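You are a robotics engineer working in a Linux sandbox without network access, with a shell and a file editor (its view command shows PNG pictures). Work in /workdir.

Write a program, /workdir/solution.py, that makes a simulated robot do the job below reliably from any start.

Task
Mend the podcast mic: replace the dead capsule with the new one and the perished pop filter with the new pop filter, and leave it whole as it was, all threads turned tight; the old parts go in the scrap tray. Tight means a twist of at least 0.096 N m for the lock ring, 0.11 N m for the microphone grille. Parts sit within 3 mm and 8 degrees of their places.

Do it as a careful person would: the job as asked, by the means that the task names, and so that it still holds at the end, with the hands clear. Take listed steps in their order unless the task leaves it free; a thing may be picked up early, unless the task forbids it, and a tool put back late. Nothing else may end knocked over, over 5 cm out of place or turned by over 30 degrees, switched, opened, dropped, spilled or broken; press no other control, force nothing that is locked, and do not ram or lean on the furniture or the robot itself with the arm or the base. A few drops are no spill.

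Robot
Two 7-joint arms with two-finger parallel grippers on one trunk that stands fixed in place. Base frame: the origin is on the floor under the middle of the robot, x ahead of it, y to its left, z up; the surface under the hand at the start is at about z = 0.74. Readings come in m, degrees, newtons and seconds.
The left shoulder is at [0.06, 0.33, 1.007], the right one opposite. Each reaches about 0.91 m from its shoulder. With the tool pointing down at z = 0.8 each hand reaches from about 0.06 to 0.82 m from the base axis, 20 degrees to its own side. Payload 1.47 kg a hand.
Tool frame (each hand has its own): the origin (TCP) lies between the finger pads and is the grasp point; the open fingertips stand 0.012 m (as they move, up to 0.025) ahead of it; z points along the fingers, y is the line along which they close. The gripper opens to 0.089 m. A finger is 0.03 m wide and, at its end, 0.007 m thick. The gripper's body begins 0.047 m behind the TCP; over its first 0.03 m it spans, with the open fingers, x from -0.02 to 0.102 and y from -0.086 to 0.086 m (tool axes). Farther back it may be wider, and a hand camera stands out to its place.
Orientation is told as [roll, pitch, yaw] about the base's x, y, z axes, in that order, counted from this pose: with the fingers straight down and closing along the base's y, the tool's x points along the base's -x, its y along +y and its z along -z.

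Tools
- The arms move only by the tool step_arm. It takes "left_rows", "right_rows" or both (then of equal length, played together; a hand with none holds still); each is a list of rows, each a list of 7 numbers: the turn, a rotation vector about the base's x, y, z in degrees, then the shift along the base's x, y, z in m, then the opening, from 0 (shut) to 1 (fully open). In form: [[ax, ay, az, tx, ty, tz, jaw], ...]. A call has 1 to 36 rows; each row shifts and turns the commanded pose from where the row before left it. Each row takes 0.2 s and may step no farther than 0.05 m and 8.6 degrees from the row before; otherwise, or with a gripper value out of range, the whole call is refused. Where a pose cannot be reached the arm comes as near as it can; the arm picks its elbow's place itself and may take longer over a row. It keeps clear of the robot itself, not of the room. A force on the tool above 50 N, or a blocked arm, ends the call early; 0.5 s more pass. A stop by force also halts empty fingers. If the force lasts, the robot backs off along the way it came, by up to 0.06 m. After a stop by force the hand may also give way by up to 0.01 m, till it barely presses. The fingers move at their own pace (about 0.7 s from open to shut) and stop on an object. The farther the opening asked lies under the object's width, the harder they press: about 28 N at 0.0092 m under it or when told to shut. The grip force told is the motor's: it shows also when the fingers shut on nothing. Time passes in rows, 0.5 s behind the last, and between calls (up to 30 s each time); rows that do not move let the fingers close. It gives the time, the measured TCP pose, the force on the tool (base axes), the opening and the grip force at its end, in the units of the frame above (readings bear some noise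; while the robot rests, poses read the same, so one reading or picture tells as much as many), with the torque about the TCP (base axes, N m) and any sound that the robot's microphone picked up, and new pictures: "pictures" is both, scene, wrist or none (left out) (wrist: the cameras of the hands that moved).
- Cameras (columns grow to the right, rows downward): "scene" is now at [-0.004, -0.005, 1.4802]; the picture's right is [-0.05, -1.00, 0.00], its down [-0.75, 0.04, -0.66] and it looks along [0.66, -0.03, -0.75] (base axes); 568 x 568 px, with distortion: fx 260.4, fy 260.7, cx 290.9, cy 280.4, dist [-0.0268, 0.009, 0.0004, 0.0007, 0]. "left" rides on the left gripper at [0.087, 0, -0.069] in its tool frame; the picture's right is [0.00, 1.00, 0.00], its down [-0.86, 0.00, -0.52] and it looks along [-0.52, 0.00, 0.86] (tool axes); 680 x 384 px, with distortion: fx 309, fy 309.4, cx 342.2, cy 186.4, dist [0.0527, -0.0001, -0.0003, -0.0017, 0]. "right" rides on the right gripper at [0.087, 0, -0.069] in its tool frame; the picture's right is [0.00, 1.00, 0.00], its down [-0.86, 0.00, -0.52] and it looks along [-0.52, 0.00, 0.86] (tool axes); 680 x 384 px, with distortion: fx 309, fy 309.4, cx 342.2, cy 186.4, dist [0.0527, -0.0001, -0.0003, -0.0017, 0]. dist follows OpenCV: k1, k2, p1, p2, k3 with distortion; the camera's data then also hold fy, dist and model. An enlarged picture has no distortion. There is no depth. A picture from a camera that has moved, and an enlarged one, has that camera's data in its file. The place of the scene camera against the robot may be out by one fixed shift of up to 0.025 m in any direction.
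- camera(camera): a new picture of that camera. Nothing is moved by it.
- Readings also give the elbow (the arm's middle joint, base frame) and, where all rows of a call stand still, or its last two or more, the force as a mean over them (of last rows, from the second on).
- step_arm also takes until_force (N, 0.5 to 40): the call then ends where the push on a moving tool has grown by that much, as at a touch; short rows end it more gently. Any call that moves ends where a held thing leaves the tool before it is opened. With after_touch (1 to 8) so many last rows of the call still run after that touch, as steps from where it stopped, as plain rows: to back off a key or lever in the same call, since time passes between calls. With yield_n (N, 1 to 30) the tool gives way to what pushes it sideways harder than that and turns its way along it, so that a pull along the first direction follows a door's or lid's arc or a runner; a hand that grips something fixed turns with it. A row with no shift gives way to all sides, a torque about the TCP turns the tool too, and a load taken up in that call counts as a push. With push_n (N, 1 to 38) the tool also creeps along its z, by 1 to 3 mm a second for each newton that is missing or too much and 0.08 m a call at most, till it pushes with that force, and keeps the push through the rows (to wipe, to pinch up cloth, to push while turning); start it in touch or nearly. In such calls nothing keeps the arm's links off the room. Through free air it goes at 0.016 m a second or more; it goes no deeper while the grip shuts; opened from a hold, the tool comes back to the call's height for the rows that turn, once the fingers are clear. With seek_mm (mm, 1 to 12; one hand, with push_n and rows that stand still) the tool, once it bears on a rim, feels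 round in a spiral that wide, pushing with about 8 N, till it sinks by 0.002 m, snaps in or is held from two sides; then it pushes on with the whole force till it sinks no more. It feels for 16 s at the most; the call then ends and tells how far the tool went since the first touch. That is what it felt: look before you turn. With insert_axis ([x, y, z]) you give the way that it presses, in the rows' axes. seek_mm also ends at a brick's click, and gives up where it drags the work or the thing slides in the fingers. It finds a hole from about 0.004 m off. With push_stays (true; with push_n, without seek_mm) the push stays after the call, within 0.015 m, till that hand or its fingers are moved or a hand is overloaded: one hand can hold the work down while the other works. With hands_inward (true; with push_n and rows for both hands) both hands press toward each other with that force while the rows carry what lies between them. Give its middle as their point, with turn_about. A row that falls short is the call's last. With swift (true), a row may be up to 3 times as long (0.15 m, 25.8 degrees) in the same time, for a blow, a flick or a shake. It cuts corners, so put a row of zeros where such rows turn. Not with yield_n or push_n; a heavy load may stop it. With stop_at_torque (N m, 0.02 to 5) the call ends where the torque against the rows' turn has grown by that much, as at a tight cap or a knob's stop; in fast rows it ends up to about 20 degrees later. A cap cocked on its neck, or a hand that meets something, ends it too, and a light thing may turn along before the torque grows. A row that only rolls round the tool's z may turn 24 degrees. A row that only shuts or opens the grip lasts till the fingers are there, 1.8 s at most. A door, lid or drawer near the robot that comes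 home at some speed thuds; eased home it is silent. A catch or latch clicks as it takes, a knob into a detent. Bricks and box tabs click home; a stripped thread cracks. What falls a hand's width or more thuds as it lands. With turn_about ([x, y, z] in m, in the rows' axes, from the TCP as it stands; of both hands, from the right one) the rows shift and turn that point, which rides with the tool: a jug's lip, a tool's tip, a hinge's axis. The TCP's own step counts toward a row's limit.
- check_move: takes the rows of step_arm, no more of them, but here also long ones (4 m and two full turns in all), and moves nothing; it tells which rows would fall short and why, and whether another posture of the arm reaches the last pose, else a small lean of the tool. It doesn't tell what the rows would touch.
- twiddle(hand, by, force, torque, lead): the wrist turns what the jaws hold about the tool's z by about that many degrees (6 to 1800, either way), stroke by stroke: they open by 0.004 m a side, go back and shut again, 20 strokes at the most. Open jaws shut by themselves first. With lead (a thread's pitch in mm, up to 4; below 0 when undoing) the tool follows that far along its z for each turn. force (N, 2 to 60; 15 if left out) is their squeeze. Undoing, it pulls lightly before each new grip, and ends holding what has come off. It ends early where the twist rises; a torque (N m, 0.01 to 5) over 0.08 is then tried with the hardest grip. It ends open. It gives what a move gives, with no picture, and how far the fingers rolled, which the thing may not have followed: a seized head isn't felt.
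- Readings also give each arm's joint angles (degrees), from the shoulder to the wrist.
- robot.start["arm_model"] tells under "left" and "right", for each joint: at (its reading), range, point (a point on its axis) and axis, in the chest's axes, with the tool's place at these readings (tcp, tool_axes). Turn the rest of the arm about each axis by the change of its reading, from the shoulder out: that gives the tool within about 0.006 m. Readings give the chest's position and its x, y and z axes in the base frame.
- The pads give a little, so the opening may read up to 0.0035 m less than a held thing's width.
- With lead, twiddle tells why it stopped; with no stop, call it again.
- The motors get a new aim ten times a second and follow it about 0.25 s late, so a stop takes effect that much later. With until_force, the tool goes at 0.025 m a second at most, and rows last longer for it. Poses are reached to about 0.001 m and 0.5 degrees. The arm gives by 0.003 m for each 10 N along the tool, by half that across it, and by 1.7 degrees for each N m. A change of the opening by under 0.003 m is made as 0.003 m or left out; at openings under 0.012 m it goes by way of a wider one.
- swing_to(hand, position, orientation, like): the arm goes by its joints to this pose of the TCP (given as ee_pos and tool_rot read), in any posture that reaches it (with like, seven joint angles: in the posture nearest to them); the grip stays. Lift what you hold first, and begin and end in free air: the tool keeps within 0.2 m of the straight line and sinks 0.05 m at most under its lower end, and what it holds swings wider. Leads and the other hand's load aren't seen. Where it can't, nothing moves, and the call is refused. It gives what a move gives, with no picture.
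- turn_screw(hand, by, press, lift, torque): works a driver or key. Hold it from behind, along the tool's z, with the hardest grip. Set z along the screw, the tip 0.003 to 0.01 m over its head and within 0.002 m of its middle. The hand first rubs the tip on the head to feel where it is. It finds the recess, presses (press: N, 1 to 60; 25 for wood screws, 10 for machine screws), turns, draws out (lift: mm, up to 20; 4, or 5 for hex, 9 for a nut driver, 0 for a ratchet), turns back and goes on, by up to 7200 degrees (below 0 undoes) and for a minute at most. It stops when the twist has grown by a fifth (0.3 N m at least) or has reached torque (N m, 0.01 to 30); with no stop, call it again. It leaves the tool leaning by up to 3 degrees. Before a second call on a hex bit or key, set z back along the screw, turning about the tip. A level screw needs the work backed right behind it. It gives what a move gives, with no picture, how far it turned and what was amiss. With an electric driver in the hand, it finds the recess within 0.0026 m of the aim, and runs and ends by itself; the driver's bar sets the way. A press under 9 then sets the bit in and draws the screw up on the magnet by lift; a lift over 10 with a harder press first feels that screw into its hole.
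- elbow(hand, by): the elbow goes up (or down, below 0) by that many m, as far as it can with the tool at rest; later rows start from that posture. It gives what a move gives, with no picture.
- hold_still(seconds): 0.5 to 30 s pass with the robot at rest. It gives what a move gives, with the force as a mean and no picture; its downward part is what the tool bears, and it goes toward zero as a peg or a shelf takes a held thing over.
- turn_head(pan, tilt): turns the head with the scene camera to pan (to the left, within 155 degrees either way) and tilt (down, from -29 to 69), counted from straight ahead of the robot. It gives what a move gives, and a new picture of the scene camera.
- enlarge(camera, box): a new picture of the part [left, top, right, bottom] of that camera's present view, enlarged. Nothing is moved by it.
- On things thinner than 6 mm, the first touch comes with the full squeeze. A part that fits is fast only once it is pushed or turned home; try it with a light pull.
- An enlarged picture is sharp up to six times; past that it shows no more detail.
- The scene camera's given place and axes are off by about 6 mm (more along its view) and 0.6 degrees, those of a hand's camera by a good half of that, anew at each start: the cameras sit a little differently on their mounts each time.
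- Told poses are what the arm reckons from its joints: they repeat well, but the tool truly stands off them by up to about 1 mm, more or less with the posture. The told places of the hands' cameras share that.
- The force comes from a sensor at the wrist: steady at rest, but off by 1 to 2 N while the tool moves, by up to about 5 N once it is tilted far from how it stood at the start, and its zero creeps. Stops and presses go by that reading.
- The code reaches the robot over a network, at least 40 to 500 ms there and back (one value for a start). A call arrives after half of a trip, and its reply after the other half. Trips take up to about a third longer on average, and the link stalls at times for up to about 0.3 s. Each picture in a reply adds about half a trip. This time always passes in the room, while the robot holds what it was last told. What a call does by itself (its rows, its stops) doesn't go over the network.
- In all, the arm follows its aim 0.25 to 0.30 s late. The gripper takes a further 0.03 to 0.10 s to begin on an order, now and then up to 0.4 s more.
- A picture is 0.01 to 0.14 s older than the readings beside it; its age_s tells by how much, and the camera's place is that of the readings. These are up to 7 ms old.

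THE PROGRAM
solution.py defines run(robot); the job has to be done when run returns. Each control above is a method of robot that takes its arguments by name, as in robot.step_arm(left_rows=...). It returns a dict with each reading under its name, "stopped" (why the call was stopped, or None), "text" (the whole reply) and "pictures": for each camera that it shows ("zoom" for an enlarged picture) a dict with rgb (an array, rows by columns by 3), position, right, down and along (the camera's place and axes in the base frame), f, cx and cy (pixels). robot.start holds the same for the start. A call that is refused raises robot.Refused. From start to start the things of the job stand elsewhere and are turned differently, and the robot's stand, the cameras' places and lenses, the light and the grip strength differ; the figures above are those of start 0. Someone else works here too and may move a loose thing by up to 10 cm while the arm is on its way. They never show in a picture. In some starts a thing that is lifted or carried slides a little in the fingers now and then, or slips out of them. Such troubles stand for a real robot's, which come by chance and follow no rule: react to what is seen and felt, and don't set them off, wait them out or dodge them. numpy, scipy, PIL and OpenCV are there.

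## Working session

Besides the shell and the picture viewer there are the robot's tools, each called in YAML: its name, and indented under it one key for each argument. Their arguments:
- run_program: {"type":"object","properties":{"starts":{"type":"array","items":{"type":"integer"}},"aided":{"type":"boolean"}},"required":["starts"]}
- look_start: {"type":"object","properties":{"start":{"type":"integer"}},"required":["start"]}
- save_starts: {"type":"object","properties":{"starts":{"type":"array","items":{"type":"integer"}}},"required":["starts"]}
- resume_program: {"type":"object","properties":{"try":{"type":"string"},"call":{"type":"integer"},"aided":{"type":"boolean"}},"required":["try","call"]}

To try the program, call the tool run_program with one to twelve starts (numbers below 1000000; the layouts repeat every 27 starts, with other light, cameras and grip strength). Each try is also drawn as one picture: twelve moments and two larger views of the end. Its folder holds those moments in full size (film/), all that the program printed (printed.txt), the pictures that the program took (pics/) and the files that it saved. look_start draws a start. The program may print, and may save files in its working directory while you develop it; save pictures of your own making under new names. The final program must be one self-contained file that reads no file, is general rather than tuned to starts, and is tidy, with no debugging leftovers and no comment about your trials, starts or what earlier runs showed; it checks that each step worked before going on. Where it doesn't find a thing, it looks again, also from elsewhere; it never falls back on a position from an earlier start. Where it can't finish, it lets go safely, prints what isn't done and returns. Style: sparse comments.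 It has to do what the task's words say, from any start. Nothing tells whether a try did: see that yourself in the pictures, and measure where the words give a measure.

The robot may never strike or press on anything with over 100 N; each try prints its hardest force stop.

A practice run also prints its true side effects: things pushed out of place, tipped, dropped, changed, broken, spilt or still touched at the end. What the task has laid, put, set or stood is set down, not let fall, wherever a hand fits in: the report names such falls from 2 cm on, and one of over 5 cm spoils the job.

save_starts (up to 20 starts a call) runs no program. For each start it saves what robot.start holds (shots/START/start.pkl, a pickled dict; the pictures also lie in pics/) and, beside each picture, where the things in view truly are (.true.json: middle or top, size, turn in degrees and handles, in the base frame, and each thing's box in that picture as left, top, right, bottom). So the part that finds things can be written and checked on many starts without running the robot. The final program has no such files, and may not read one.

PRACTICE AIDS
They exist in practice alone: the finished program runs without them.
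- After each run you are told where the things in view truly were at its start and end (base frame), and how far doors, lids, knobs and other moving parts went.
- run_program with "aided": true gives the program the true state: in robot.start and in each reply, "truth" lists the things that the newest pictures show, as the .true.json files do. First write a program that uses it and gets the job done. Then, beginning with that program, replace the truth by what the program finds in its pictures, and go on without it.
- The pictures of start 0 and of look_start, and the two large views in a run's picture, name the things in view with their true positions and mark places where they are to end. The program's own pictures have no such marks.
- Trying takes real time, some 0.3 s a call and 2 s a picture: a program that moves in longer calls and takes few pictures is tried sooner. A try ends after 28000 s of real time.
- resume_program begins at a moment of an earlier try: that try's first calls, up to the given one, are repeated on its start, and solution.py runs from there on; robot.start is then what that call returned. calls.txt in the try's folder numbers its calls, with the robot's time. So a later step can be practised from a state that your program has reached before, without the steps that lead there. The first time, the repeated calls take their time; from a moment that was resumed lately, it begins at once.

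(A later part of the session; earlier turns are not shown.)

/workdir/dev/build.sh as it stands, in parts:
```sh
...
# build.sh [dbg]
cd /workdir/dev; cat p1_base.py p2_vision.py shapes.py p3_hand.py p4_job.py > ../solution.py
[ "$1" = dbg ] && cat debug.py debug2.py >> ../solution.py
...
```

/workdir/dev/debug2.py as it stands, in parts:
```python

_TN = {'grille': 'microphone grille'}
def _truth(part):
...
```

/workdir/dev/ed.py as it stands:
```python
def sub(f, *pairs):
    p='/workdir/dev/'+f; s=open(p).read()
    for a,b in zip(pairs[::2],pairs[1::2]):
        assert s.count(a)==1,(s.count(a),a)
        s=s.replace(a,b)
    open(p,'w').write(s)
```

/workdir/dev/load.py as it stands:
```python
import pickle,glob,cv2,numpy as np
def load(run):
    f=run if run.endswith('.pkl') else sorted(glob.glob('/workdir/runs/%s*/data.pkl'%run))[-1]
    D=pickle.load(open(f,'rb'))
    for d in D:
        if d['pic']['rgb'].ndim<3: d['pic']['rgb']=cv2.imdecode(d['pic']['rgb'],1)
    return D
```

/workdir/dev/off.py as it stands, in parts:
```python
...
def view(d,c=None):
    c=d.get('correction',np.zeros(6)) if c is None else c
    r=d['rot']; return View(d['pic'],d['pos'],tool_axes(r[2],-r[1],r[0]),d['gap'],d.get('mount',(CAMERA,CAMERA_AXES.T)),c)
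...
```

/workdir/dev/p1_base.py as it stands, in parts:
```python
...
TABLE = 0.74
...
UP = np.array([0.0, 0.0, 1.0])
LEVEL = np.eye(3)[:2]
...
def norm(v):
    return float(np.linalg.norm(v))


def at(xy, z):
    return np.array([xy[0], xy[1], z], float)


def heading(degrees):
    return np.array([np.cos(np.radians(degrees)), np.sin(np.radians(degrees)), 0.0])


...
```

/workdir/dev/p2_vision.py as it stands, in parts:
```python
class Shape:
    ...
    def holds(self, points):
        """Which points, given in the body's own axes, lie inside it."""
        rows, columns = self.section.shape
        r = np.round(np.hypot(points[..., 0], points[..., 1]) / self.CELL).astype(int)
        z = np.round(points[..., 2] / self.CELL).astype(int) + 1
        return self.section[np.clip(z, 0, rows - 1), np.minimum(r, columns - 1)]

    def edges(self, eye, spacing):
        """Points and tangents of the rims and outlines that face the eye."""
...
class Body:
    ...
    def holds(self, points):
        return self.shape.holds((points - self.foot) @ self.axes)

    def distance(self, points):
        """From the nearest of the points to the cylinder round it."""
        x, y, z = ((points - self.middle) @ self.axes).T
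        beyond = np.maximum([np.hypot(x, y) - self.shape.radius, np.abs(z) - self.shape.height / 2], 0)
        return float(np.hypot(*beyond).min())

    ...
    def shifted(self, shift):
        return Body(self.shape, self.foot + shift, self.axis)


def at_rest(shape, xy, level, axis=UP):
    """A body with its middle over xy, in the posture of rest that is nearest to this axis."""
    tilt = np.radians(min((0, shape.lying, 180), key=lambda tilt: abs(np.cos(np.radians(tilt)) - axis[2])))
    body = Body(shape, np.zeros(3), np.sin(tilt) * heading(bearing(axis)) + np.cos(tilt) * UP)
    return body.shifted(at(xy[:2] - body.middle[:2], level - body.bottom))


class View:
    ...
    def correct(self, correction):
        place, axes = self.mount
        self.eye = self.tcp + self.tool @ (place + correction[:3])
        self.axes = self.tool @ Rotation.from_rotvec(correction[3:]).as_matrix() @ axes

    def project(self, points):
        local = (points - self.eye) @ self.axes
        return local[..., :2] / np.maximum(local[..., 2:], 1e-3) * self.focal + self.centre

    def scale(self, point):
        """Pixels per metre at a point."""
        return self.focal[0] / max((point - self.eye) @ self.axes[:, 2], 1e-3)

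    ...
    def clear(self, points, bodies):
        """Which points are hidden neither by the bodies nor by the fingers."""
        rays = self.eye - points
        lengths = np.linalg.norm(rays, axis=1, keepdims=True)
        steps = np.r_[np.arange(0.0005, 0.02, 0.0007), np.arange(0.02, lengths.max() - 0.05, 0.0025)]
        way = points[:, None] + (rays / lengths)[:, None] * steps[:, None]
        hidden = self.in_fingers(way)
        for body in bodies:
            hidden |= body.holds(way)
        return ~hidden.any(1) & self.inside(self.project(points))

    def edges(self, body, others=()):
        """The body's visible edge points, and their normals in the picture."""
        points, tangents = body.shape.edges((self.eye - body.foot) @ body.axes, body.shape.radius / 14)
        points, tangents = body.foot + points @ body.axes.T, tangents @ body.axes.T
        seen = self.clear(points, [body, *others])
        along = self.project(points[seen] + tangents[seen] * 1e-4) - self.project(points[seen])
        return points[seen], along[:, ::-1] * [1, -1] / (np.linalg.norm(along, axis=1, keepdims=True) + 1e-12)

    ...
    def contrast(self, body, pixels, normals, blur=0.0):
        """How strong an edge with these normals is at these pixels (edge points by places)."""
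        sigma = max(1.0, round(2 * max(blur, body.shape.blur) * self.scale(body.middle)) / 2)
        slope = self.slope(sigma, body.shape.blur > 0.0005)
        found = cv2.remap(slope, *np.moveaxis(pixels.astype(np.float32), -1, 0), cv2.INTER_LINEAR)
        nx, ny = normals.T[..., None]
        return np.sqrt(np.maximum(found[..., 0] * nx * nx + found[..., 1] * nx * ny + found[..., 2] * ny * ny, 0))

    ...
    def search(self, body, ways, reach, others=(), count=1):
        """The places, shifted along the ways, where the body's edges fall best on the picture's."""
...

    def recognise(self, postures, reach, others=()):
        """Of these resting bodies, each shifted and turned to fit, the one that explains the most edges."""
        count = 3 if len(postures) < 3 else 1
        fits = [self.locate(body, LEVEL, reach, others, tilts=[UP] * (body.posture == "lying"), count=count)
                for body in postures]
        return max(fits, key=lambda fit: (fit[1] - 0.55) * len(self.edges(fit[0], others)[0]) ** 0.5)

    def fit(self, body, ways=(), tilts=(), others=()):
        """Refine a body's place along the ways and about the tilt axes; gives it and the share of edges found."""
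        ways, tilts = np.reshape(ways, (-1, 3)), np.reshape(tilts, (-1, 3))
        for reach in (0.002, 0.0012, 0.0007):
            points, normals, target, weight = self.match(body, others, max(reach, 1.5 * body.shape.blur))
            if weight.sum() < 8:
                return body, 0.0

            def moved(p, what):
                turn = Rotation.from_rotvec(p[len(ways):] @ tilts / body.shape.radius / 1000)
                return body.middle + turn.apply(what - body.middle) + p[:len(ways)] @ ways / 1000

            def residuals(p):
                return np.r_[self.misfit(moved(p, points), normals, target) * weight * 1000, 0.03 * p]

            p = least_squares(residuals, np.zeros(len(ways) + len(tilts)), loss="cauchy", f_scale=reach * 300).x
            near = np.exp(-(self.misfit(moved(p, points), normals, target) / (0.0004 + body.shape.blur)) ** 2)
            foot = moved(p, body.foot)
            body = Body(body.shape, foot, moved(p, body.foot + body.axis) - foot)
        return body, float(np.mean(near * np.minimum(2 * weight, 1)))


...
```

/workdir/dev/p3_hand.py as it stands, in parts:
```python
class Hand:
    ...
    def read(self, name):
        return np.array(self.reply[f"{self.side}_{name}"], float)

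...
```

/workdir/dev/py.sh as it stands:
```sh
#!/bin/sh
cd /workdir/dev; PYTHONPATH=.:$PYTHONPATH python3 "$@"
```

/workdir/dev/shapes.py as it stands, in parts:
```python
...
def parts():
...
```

```bash
cd /workdir/dev; cat > /tmp/e.py <<'EOF'
from ed import sub
s=open('p2_vision.py').read()
i=s.index('    def recognise('); j=s.index('    def fit(')
s=s[:i]+'''    def evidence(self, body, others=(), blur=0.0):
        """How much the picture's edges stand out along the body's own, less what chance would give."""
        points, normals = self.edges(body, others)
        if len(points) < 12:
            return -np.inf, 0.0
        blur = max(blur, body.shape.blur)
        step = max(1.0, blur * self.scale(body.middle))
        offsets = step * (np.array([[-5], [0], [5]]) + [-1, 0, 1]).reshape(-1, 1)
        strength = self.contrast(body, self.project(points)[:, None] + normals[:, None] * offsets, normals, blur)
        before, on, after = strength.reshape(-1, 3, 3).max(2).T
        beside = np.sqrt(before * after)
        share = float(np.mean((on - beside) / (on + beside + 0.03)))
        return (share - 0.1) * len(points) ** 0.5, share

    def recognise(self, body, reach, others=()):
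        """In which posture of rest, and where within reach, a body of this shape explains the picture best."""
        axes = [UP, -UP] + [heading(angle) for angle in range(0, 360, 12)]
        found = [self.search(at_rest(body.shape, body.middle, body.bottom, axis), LEVEL, reach, others, 2)
                 for axis in axes]
        lying = sorted(sum(found[2:], []), key=lambda b: -self.evidence(b, others, 0.0008)[0])
        fits = [self.fit(b, LEVEL, [UP] * (b.posture == "lying"), others) for b in found[0] + found[1] + lying[:6]]
        return fits

'''+s[j:]
open('p2_vision.py','w').write(s)
sub('p2_vision.py', '''        for body in bodies:
            hidden |= body.holds(way)
''', '''        for body in bodies:
            if body.distance(way[::8, ::4].reshape(-1, 3)) < 0.015:
                hidden |= body.holds(way)
''', '''        rays = self.eye - points
''', '''        rays = self.eye - points
''')
EOF
./py.sh /tmp/e.py; cat > /tmp/items.py <<'EOF'
from off import *
import time,pickle
P={p.name:p for p in parts()}
TN={'grille':'microphone grille'}
def items():
    for run in ('053_start11','054_start11','057_start11'):
        for i,d in enumerate(load(run)):
            if d['tag'].startswith('shot'):
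                name=d['tag'].split(' ',2)[2]; t=d['truth'][TN.get(name,name)]
                ax=np.array(d['body'][1])*(-1 if run[:3]=='057' else 1)
                if t['tilt']>170: ax=-UP
                yield run,i,d,name,at_rest(P[name].shape,np.array(t['centre']),TABLE,ax)
    for run in ('049_start7','048_start3'):
        seen={}
        log=open(glob.glob('/workdir/runs/%s/log.txt'%run)[0]).read().split('\n'); D=load(run)
        for a,b in zip(log,log[1:]):
            if b.startswith('# SIGHT') and ' True ' in b and ' enlarge ' in a:
                name=b[8:b.index(' True')]; i=int(a.split(' pic')[1].split()[0]); d=D[i]; t=d['truth'].get(TN.get(name,name))
                seen[name]=seen.get(name,0)+1
                if t and seen[name]<3: yield run,i,d,name,at_rest(P[name].shape,np.array(t['centre']),round(t['centre'][2]-P[name].shape.height/2,3),UP)
EOF
cat > /tmp/t.py <<'EOF'
exec(open('/tmp/items.py').read())
from multiprocessing import Pool
def job(a):
    run,i,d,name,b=a; v=view(d); t0=time.time(); rng=np.random.default_rng(i)
    g=b.shifted(at(rng.uniform(-.005,.005,2),0))
    if run[:3] in('048','049') and i<14: v.correct(np.zeros(6))
    out=[(*v.evidence(f),q,float(f.axis@b.axis),norm(f.middle-b.middle),f.posture) for f,q in v.recognise(g,0.015)]
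    return run,i,name,b.posture,out,time.time()-t0
if __name__=='__main__':
    for run,i,name,post,out,t in Pool(2).map(job,list(items())):
        good=[o for o in out if o[3]>0.98 and (o[4]<0.004 or i<14)]; bad=sorted([o for o in out if o not in good and o[3]<0.9],key=lambda o:-o[0])
        g=max(good) if good else (0,0,0)
        print(run[:3],i,name[:12].ljust(12),post.ljust(7),'good %.1f %.2f q%.2f'%g[:3],'| bad',' '.join('%.1f %.2f q%.2f %s%+.1f'%(*o[:3],o[5][0],o[3]) for o in bad[:2]),'t%.1f'%t,'<<<' if bad and bad[0][0]>g[0] else '')
EOF
OMP_NUM_THREADS=1 ./py.sh /tmp/t.py
```

```text
053 11 resonator ca flipped good 9.5 0.69 q0.90 | bad 8.0 0.76 q0.99 u-1.0 0.6 0.15 q0.37 l+0.0 t6.7 
053 12 resonator ca flipped good 9.6 0.70 q0.90 | bad 8.4 0.79 q0.99 u-1.0 1.6 0.23 q0.38 l+0.0 t7.0 
053 13 resonator ca flipped good 10.1 0.74 q0.94 | bad 8.1 0.77 q0.97 u-1.0 1.3 0.21 q0.48 l-0.0 t5.4 
053 14 resonator ca flipped good 10.1 0.73 q0.93 | bad 8.2 0.78 q0.99 u-1.0 2.0 0.26 q0.52 l-0.0 t5.5 
054 7 resonator ca lying   good 6.5 0.50 q0.87 | bad 2.4 0.30 q0.68 l-1.0 2.3 0.29 q0.67 l-1.0 t6.8 
054 8 resonator ca lying   good 7.2 0.55 q0.69 | bad 5.5 0.55 q0.85 l-1.0 5.5 0.55 q0.85 l-1.0 t8.1 
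054 9 resonator ca lying   good 7.9 0.58 q0.96 | bad 7.0 0.67 q0.88 l-1.0 6.9 0.67 q0.88 l-1.0 t7.6 
054 10 resonator ca lying   good 6.4 0.62 q0.90 | bad 4.9 0.40 q0.71 l-1.0 4.7 0.39 q0.66 l-1.0 t8.2 
057 18 lock ring    lying   good 5.1 0.41 q0.79 | bad 1.0 0.17 q0.59 l-1.0 0.7 0.15 q0.42 l-1.0 t10.6 
057 19 lock ring    lying   good 5.7 0.45 q0.82 | bad 2.6 0.27 q0.62 l-1.0 -0.0 0.10 q0.45 u+0.0 t7.7 
057 20 lock ring    lying   good 5.5 0.45 q0.83 | bad 3.3 0.30 q0.74 l-1.0 1.6 0.20 q0.60 l-1.0 t8.5 
057 21 lock ring    lying   good 4.4 0.40 q0.81 | bad 4.5 0.37 q0.74 l-1.0 1.8 0.21 q0.55 l-1.0 t7.5 <<<
057 28 lock ring    flipped good 7.1 0.48 q0.83 | bad 1.3 0.18 q0.59 u-1.0 0.3 0.12 q0.38 l-0.0 t9.2 
057 29 lock ring    flipped good 6.8 0.48 q0.86 | bad 0.7 0.14 q0.51 u-1.0 0.3 0.12 q0.47 l+0.0 t9.2 
057 30 lock ring    flipped good 7.9 0.54 q0.83 | bad 1.4 0.19 q0.58 u-1.0 0.6 0.14 q0.59 l-0.0 t9.2 
057 31 lock ring    flipped good 6.6 0.47 q0.80 | bad 0.7 0.15 q0.54 l-0.0 0.4 0.13 q0.56 u-1.0 t9.8 
057 38 new pop filt lying   good 6.5 0.62 q0.82 | bad 5.3 0.43 q0.67 l-1.0 5.3 0.43 q0.64 l-1.0 t7.8 
057 39 new pop filt lying   good 6.5 0.62 q0.78 | bad 4.4 0.37 q0.63 l-1.0 3.8 0.34 q0.55 l-1.0 t6.3 
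057 40 new pop filt lying   good 7.5 0.57 q0.86 | bad 5.1 0.51 q0.75 l-1.0 -0.3 0.08 q0.35 u+0.0 t6.0 
057 41 new pop filt lying   good 8.9 0.66 q0.90 | bad 6.7 0.63 q0.77 l-1.0 0.7 0.16 q0.52 l-1.0 t6.1 
057 48 new pop filt flipped good 10.2 0.73 q0.97 | bad 8.4 0.78 q0.98 u-1.0 0.7 0.16 q0.42 l+0.0 t7.0 
057 49 new pop filt flipped good 9.2 0.68 q0.88 | bad 8.2 0.77 q0.96 u-1.0 0.7 0.15 q0.42 l-0.0 t5.3 
057 50 new pop filt flipped good 9.2 0.68 q0.85 | bad 8.4 0.78 q0.95 u-1.0 0.6 0.15 q0.48 l-0.0 t7.8 
057 51 new pop filt flipped good 8.9 0.66 q0.85 | bad 8.0 0.75 q0.95 u-1.0 0.8 0.16 q0.46 l-0.0 t7.3 
057 58 new capsule  lying   good 6.1 0.39 q0.81 | bad 0.6 0.13 q0.38 l+0.0 0.1 0.10 q0.48 u-0.2 t14.1 
057 59 new capsule  lying   good 8.3 0.50 q0.85 | bad 2.3 0.23 q0.57 l-1.0 1.0 0.16 q0.54 l-1.0 t12.6 
057 60 new capsule  lying   good 4.7 0.36 q0.78 | bad 0.1 0.11 q0.43 l-0.9 -0.2 0.09 q0.45 f+0.2 t11.7 
057 61 new capsule  lying   good 7.2 0.52 q0.87 | bad 1.5 0.17 q0.41 l-0.8 1.5 0.17 q0.44 l-0.9 t13.0 
057 68 grille       lying   good 7.7 0.55 q0.57 | bad 5.7 0.39 q0.54 l-1.0 5.1 0.36 q0.53 l-1.0 t11.2 
057 69 grille       lying   good 5.6 0.43 q0.76 | bad 1.0 0.16 q0.44 u+0.0 -0.6 0.06 q0.47 f+0.0 t9.2 
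057 70 grille       lying   good 6.5 0.49 q0.73 | bad 2.0 0.22 q0.52 u+0.0 1.9 0.21 q0.49 u+0.0 t9.8 
057 71 grille       lying   good 7.5 0.52 q0.63 | bad 4.4 0.36 q0.58 l-1.0 4.2 0.35 q0.62 l-1.0 t10.6 
057 78 foam windshi lying   good 7.6 0.78 q0.82 | bad 1.2 0.18 q0.43 l-0.1 1.1 0.17 q0.37 l+0.0 t7.5 
057 79 foam windshi lying   good 5.7 0.62 q0.53 | bad 1.8 0.22 q0.56 l-1.0 1.2 0.21 q0.56 u+0.0 t7.3 
057 80 foam windshi lying   good 3.3 0.41 q0.54 | bad 1.1 0.20 q0.56 l-1.0 1.0 0.19 q0.53 u+0.0 t5.9 
057 81 foam windshi lying   good 5.0 0.43 q0.64 | bad 2.3 0.31 q0.47 l-1.0 1.8 0.26 q0.56 u+0.0 t7.6 
049 10 new capsule  upright good 7.5 0.48 q0.81 | bad 2.0 0.22 q0.64 f-1.0 1.3 0.18 q0.54 l-0.2 t15.9 
049 12 new pop filt upright good 6.3 0.61 q0.61 | bad 5.7 0.55 q0.62 l+0.0 5.6 0.55 q0.62 l+0.0 t8.4 
049 23 foam windshi upright good 7.4 0.75 q0.97 | bad 1.3 0.21 q0.41 l+0.0 0.3 0.12 q0.38 l+0.0 t6.9 
049 29 grille       upright good 6.3 0.48 q0.82 | bad 2.9 0.26 q0.53 f-1.0 2.9 0.26 q0.57 f-1.0 t9.1 
049 35 perished pop upright good 7.7 0.72 q0.99 | bad 5.3 0.43 q0.62 f-1.0 0.7 0.16 q0.33 l+0.0 t6.6 
049 41 resonator ca upright good 7.0 0.67 q0.99 | bad 4.7 0.40 q0.66 f-1.0 1.1 0.19 q0.42 l+0.0 t7.6 
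049 47 lock ring    upright good 4.8 0.39 q0.83 | bad 0.9 0.15 q0.43 f-1.0 0.3 0.12 q0.31 l+0.0 t8.9 
049 53 damping ring upright good 9.4 0.70 q0.98 | bad 9.5 0.70 q0.95 f-1.0 1.6 0.20 q0.47 l+0.0 t8.1 <<<
049 59 dead capsule upright good 6.6 0.44 q0.90 | bad 2.7 0.26 q0.67 f-1.0 0.7 0.14 q0.54 l-0.2 t12.6 
049 61 dead capsule upright good 5.0 0.36 q0.91 | bad 1.6 0.20 q0.79 f-1.0 0.1 0.11 q0.68 l-0.2 t14.1 
049 66 perished pop upright good 6.1 0.59 q0.98 | bad 3.9 0.35 q0.77 f-1.0 0.4 0.13 q0.63 l+0.0 t6.9 
049 71 new capsule  upright good 7.8 0.50 q0.90 | bad 1.7 0.20 q0.73 f-1.0 0.9 0.15 q0.55 l-0.2 t10.8 
049 76 damping ring upright good 9.3 0.69 q0.98 | bad 9.3 0.69 q0.95 f-1.0 1.7 0.20 q0.49 l+0.0 t8.2 <<<
049 81 lock ring    upright good 4.9 0.40 q0.84 | bad 0.8 0.15 q0.44 f-1.0 0.5 0.13 q0.36 l+0.0 t9.7 
049 86 resonator ca upright good 6.8 0.66 q0.99 | bad 4.7 0.40 q0.65 f-1.0 0.9 0.16 q0.45 l+0.0 t7.1 
049 91 new pop filt upright good 8.1 0.76 q0.97 | bad 5.7 0.46 q0.62 f-1.0 5.7 0.46 q0.61 f-1.0 t6.8 
049 96 grille       upright good 6.4 0.48 q0.82 | bad 3.3 0.29 q0.55 f-1.0 3.0 0.28 q0.48 l+0.0 t11.3 
049 101 foam windshi upright good 7.4 0.76 q0.97 | bad 2.0 0.23 q0.41 l+0.0 0.5 0.13 q0.31 l+0.0 t7.9 
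048 10 new capsule  upright good 7.7 0.49 q0.83 | bad 2.3 0.24 q0.73 f-1.0 0.8 0.14 q0.67 f-1.0 t14.6 
048 12 new pop filt upright good 7.7 0.71 q0.89 | bad 5.2 0.43 q0.56 f-1.0 3.2 0.35 q0.51 l+0.0 t8.5 
048 24 foam windshi upright good 7.2 0.74 q0.97 | bad 0.9 0.18 q0.53 l+0.0 0.7 0.17 q0.40 l+0.0 t7.2 
048 30 grille       upright good 6.6 0.49 q0.80 | bad 3.2 0.28 q0.51 f-1.0 2.7 0.27 q0.45 l+0.0 t9.5 
048 37 perished pop upright good 5.4 0.54 q0.97 | bad 3.5 0.32 q0.79 f-1.0 1.1 0.19 q0.73 l+0.0 t6.9 
048 42 resonator ca upright good 6.8 0.66 q0.97 | bad 4.3 0.37 q0.61 f-1.0 0.3 0.12 q0.40 l+0.0 t6.7 
048 48 lock ring    upright good 4.7 0.39 q0.92 | bad 0.8 0.15 q0.69 f-1.0 0.1 0.10 q0.55 l+0.0 t8.0 
048 54 damping ring upright good 9.5 0.70 q0.99 | bad 9.5 0.70 q0.97 f-1.0 0.4 0.12 q0.53 l+0.0 t8.9 
048 60 dead capsule upright good 5.8 0.40 q0.92 | bad 2.2 0.23 q0.78 f-1.0 1.1 0.17 q0.73 f-1.0 t12.1 
048 61 new capsule  upright good 7.5 0.48 q0.91 | bad 1.9 0.22 q0.79 f-1.0 1.3 0.18 q0.64 l-0.2 t14.7 
048 72 damping ring upright good 8.8 0.66 q0.99 | bad 8.8 0.66 q0.96 f-1.0 0.4 0.13 q0.60 l+0.0 t10.0 
048 88 lock ring    upright good 4.2 0.36 q0.84 | bad 0.7 0.14 q0.52 f-1.0 0.6 0.14 q0.54 l+0.0 t8.9 
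048 93 resonator ca upright good 6.4 0.63 q0.98 | bad 4.1 0.35 q0.62 f-1.0 0.9 0.16 q0.35 l+0.0 t5.8 
048 98 new pop filt upright good 7.9 0.74 q0.99 | bad 5.5 0.44 q0.74 f-1.0 1.1 0.17 q0.58 l+0.0 t7.9 
048 109 grille       upright good 6.5 0.49 q0.77 | bad 3.5 0.30 q0.54 f-1.0 2.6 0.26 q0.46 l+0.0 t10.2 
048 116 foam windshi upright good 5.2 0.77 q0.98 | bad 1.9 0.27 q0.58 l+0.0 1.3 0.26 q0.43 l+0.0 t3.1 
```

```bash
cd /workdir/dev; ls; wc -l p1_base.py p2_vision.py shapes.py p3_hand.py p4_job.py debug.py debug2.py; cat p1_base.py; cat shapes.py
```

```text
bak1
build.sh
debug.py
debug2.py
dsheet.py
ed.py
exp.sh
exp_thread.py
last.py
lg.sh
lib.py
load.py
mk.sh
mk2.sh
odd.sh
off.py
p1_base.py
p2_vision.py
p3_hand.py
p4_job.py
proto.py
py.sh
res.py
shapes.py
sheet.py
   73 p1_base.py
  389 p2_vision.py
   59 shapes.py
  201 p3_hand.py
  611 p4_job.py
   59 debug.py
   58 debug2.py
 1450 total
"""Mend the podcast mic: strip it, scrap the old capsule and pop filter, rebuild it with the new ones."""
from dataclasses import dataclass

import cv2
import numpy as np
from scipy import ndimage
from scipy.optimize import least_squares
from scipy.spatial.transform import Rotation

TABLE = 0.74
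BOARD = TABLE + 0.006
TRAY_FLOOR, TRAY_RIM = TABLE + 0.004, TABLE + 0.025
FULL_OPENING = 0.089
SHOULDER = {"left": np.array([0.06, 0.33, 1.007]), "right": np.array([0.06, -0.33, 1.007])}
UP = np.array([0.0, 0.0, 1.0])
LEVEL = np.eye(3)[:2]
GRID_STEP = 0.003
GRID = np.stack(np.meshgrid(np.arange(0.27, 0.90, GRID_STEP), np.arange(-0.63, 0.63, GRID_STEP), indexing="ij"), -1)
BLACK = 12
TRAY_SIZE = np.array([0.15, 0.12])
TRAY_COLOUR = (1.1, 0.1, -0.65)
AHEAD, BACK = 25.0, -60.0  # the farthest the hand can lean close over the table


class Trouble(Exception):
    """A step that cannot be done."""


def norm(v):
    return float(np.linalg.norm(v))


def at(xy, z):
    return np.array([xy[0], xy[1], z], float)


def heading(degrees):
    return np.array([np.cos(np.radians(degrees)), np.sin(np.radians(degrees)), 0.0])


def bearing(direction):
    return float(np.degrees(np.arctan2(direction[1], direction[0])))


def wrapped(degrees):
    return (degrees + 180.0) % 360.0 - 180.0


def tool_axes(yaw, lean=0.0, roll=0.0):
    """Fingers down, the camera behind them as seen along yaw; lean points them ahead."""
    return Rotation.from_euler("xyz", [roll, -lean, yaw], degrees=True).as_matrix() @ np.diag([-1.0, 1.0, -1.0])


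def fingertip(gap):
    """How far the fingertips stand ahead of the TCP."""
    return np.sqrt(0.055**2 - (gap / 2 - 0.009) ** 2) - 0.030


def finger_points(gap, side):
    """Points round one finger, in the tool's axes."""
    tip = fingertip(gap)
    return np.array([(x, side * (gap / 2 + thickness), z)
                     for z in np.linspace(tip, -0.047, 6) for x in (-0.016, 0, 0.016)
                     for thickness in (0, 0.008 + 0.45 * (tip - z))])


def gripper_points(gap):
    """Points round the fingers, the gripper's body and the wrist, in the tool's axes."""
    body = [(x, y, z) for x in np.linspace(-0.02, 0.102, 6) for y in np.linspace(-0.086, 0.086, 9)
            for z in (-0.047, -0.077) if x < 0.03 or abs(y) < 0.05]
    rings = [(0.05, -0.07), (0.05, -0.1), (0.05, -0.14), (0.05, -0.18), (0.06, -0.25), (0.12, -0.25)]
    wrist = [at(radius * heading(angle), z) for angle in range(0, 360, 20) for radius, z in rings]
    return np.vstack([finger_points(gap, -1), finger_points(gap, 1), body, wrist])


STAND = Shape((0, 0), (65.5, 0), (65.8, 9.9), (0, 14))
NECK = Shape((0, 0), (14.5, 0), (14.5, 58), (23.6, 86), (0, 86))
HEAD = Shape((11, -9), (23.6, 0), (19.4, 0), (19.3, 6.8), (18.3, 8), (14, 8), (13.9, 23.6), (13, 24.3), (11, 24.1))
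FOAM = Shape((0, 48), (23.5, 44), (23.5, 0), (27.4, 0), (28.8, 3.8), (28.9, 39.3), (26.4, 48.6), (21.6, 53), (12, 56),
             (0, 57))
GRILLE = Shape((0, 60), (19.8, 58), (19.8, 0), (23.2, 0), (23.2, 12), (22.8, 12.1), (22.8, 56), (21.3, 62), (17.5, 65),
               (8, 66.7), (0, 67), blur=0.001)
FILTER = Shape((0, 13), (14.1, 13), (14.1, 0), (17.9, 0), (18, 16.9), (16.8, 18), (0, 18))
LOCK = Shape((14.6, 0), (17.3, 0), (17.5, 20.4), (16.6, 21.2), (11.1, 21.1), (11.2, 17.9), (14.6, 17.9))
DAMPER = Shape((10.9, 0), (13.7, 0), (13.8, 8.4), (13.1, 9), (10.9, 9))
CAP = Shape((0, 7.5), (10.7, 7.5), (10.7, 0), (13.4, 0), (13.5, 9.5), (12.3, 10.6), (0, 10.6))
CAPSULE = Shape((0, 0), (9.2, 0), (10.4, 1.2), (10.4, 14.2), (13.7, 14.2), (13.8, 16.3), (10.5, 16.6), (10.5, 36.3),
                (8.8, 37.7), (8.3, 37.7), (8.3, 37.6), (0, 37.6), lying=99)


@dataclass(eq=False)
class Part:
    name: str
    shape: Shape
    colour: tuple      # log of red by green, of blue by green and of brightness, less the mat's
    seat: float        # height of its underside on the mic
    hold: float        # how far above its underside the TCP grips it
    width: float       # where it is gripped
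    squeeze: float     # the opening asked for
    pitch: float = 0.0
    body: Body = None  # where it was last seen, when off the mic
    near: tuple = None  # where to look first, when it has gone missing

    @property
    def soft(self):
        return self.shape in (FOAM, FILTER)

    @property
    def wide(self):
        return 2 * self.shape.radius + 0.016

    def grip(self, body, yaw, lean):
        """Where the TCP goes to grip it as it rests; a tipped part so that the fingers allow tipping it on."""
        lowest = body.bottom + 0.001 - (finger_points(self.width, 1) @ tool_axes(yaw, lean)[2]).min()
        tcp = body.foot + self.hold * body.axis
        if body.posture == "upright":
            return at(tcp - 0.02 * np.sin(np.radians(lean)) * heading(yaw), max(lowest, tcp[2]))
        if body.posture == "lying":
            return at(tcp - 0.012 * (lean == 0) * body.axis, max(lowest, body.middle[2] + 0.008))
        return at(body.middle + 0.012 * (lean == BACK) * heading(yaw), lowest)


def parts():
    return (Part("foam windshield", FOAM, (0.33, -1.1, -0.25), 0.846, 0.028, 0.0554, 0.0554),
            Part("grille", GRILLE, (0.08, 0.05, -0.2), 0.826, 0.047, 0.045, 0.039, pitch=0.001),
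            Part("perished pop filter", FILTER, (0.3, -0.28, -0.5), 0.865, 0.029, 0.035, 0.0346),
            Part("resonator cap", CAP, (0.09, 0.03, 0.35), 0.8663, 0.0262, 0.0265, 0.021),
            Part("lock ring", LOCK, (0.08, 0.04, -0.35), 0.844, 0.028, 0.034, 0.028, pitch=0.00125),
            Part("damping ring", DAMPER, (-0.5, -0.39, -0.6), 0.8526, 0.0265, 0.0273, 0.022),
            Part("dead capsule", CAPSULE, (0.13, 0.03, -0.85), 0.836, 0.045, 0.0208, 0.014),
            Part("new capsule", CAPSULE, (0.47, -1.0, -0.7), 0.836, 0.045, 0.0208, 0.014),
            Part("new pop filter", FILTER, (-0.36, 0.45, -0.5), 0.865, 0.029, 0.035, 0.0346))
```

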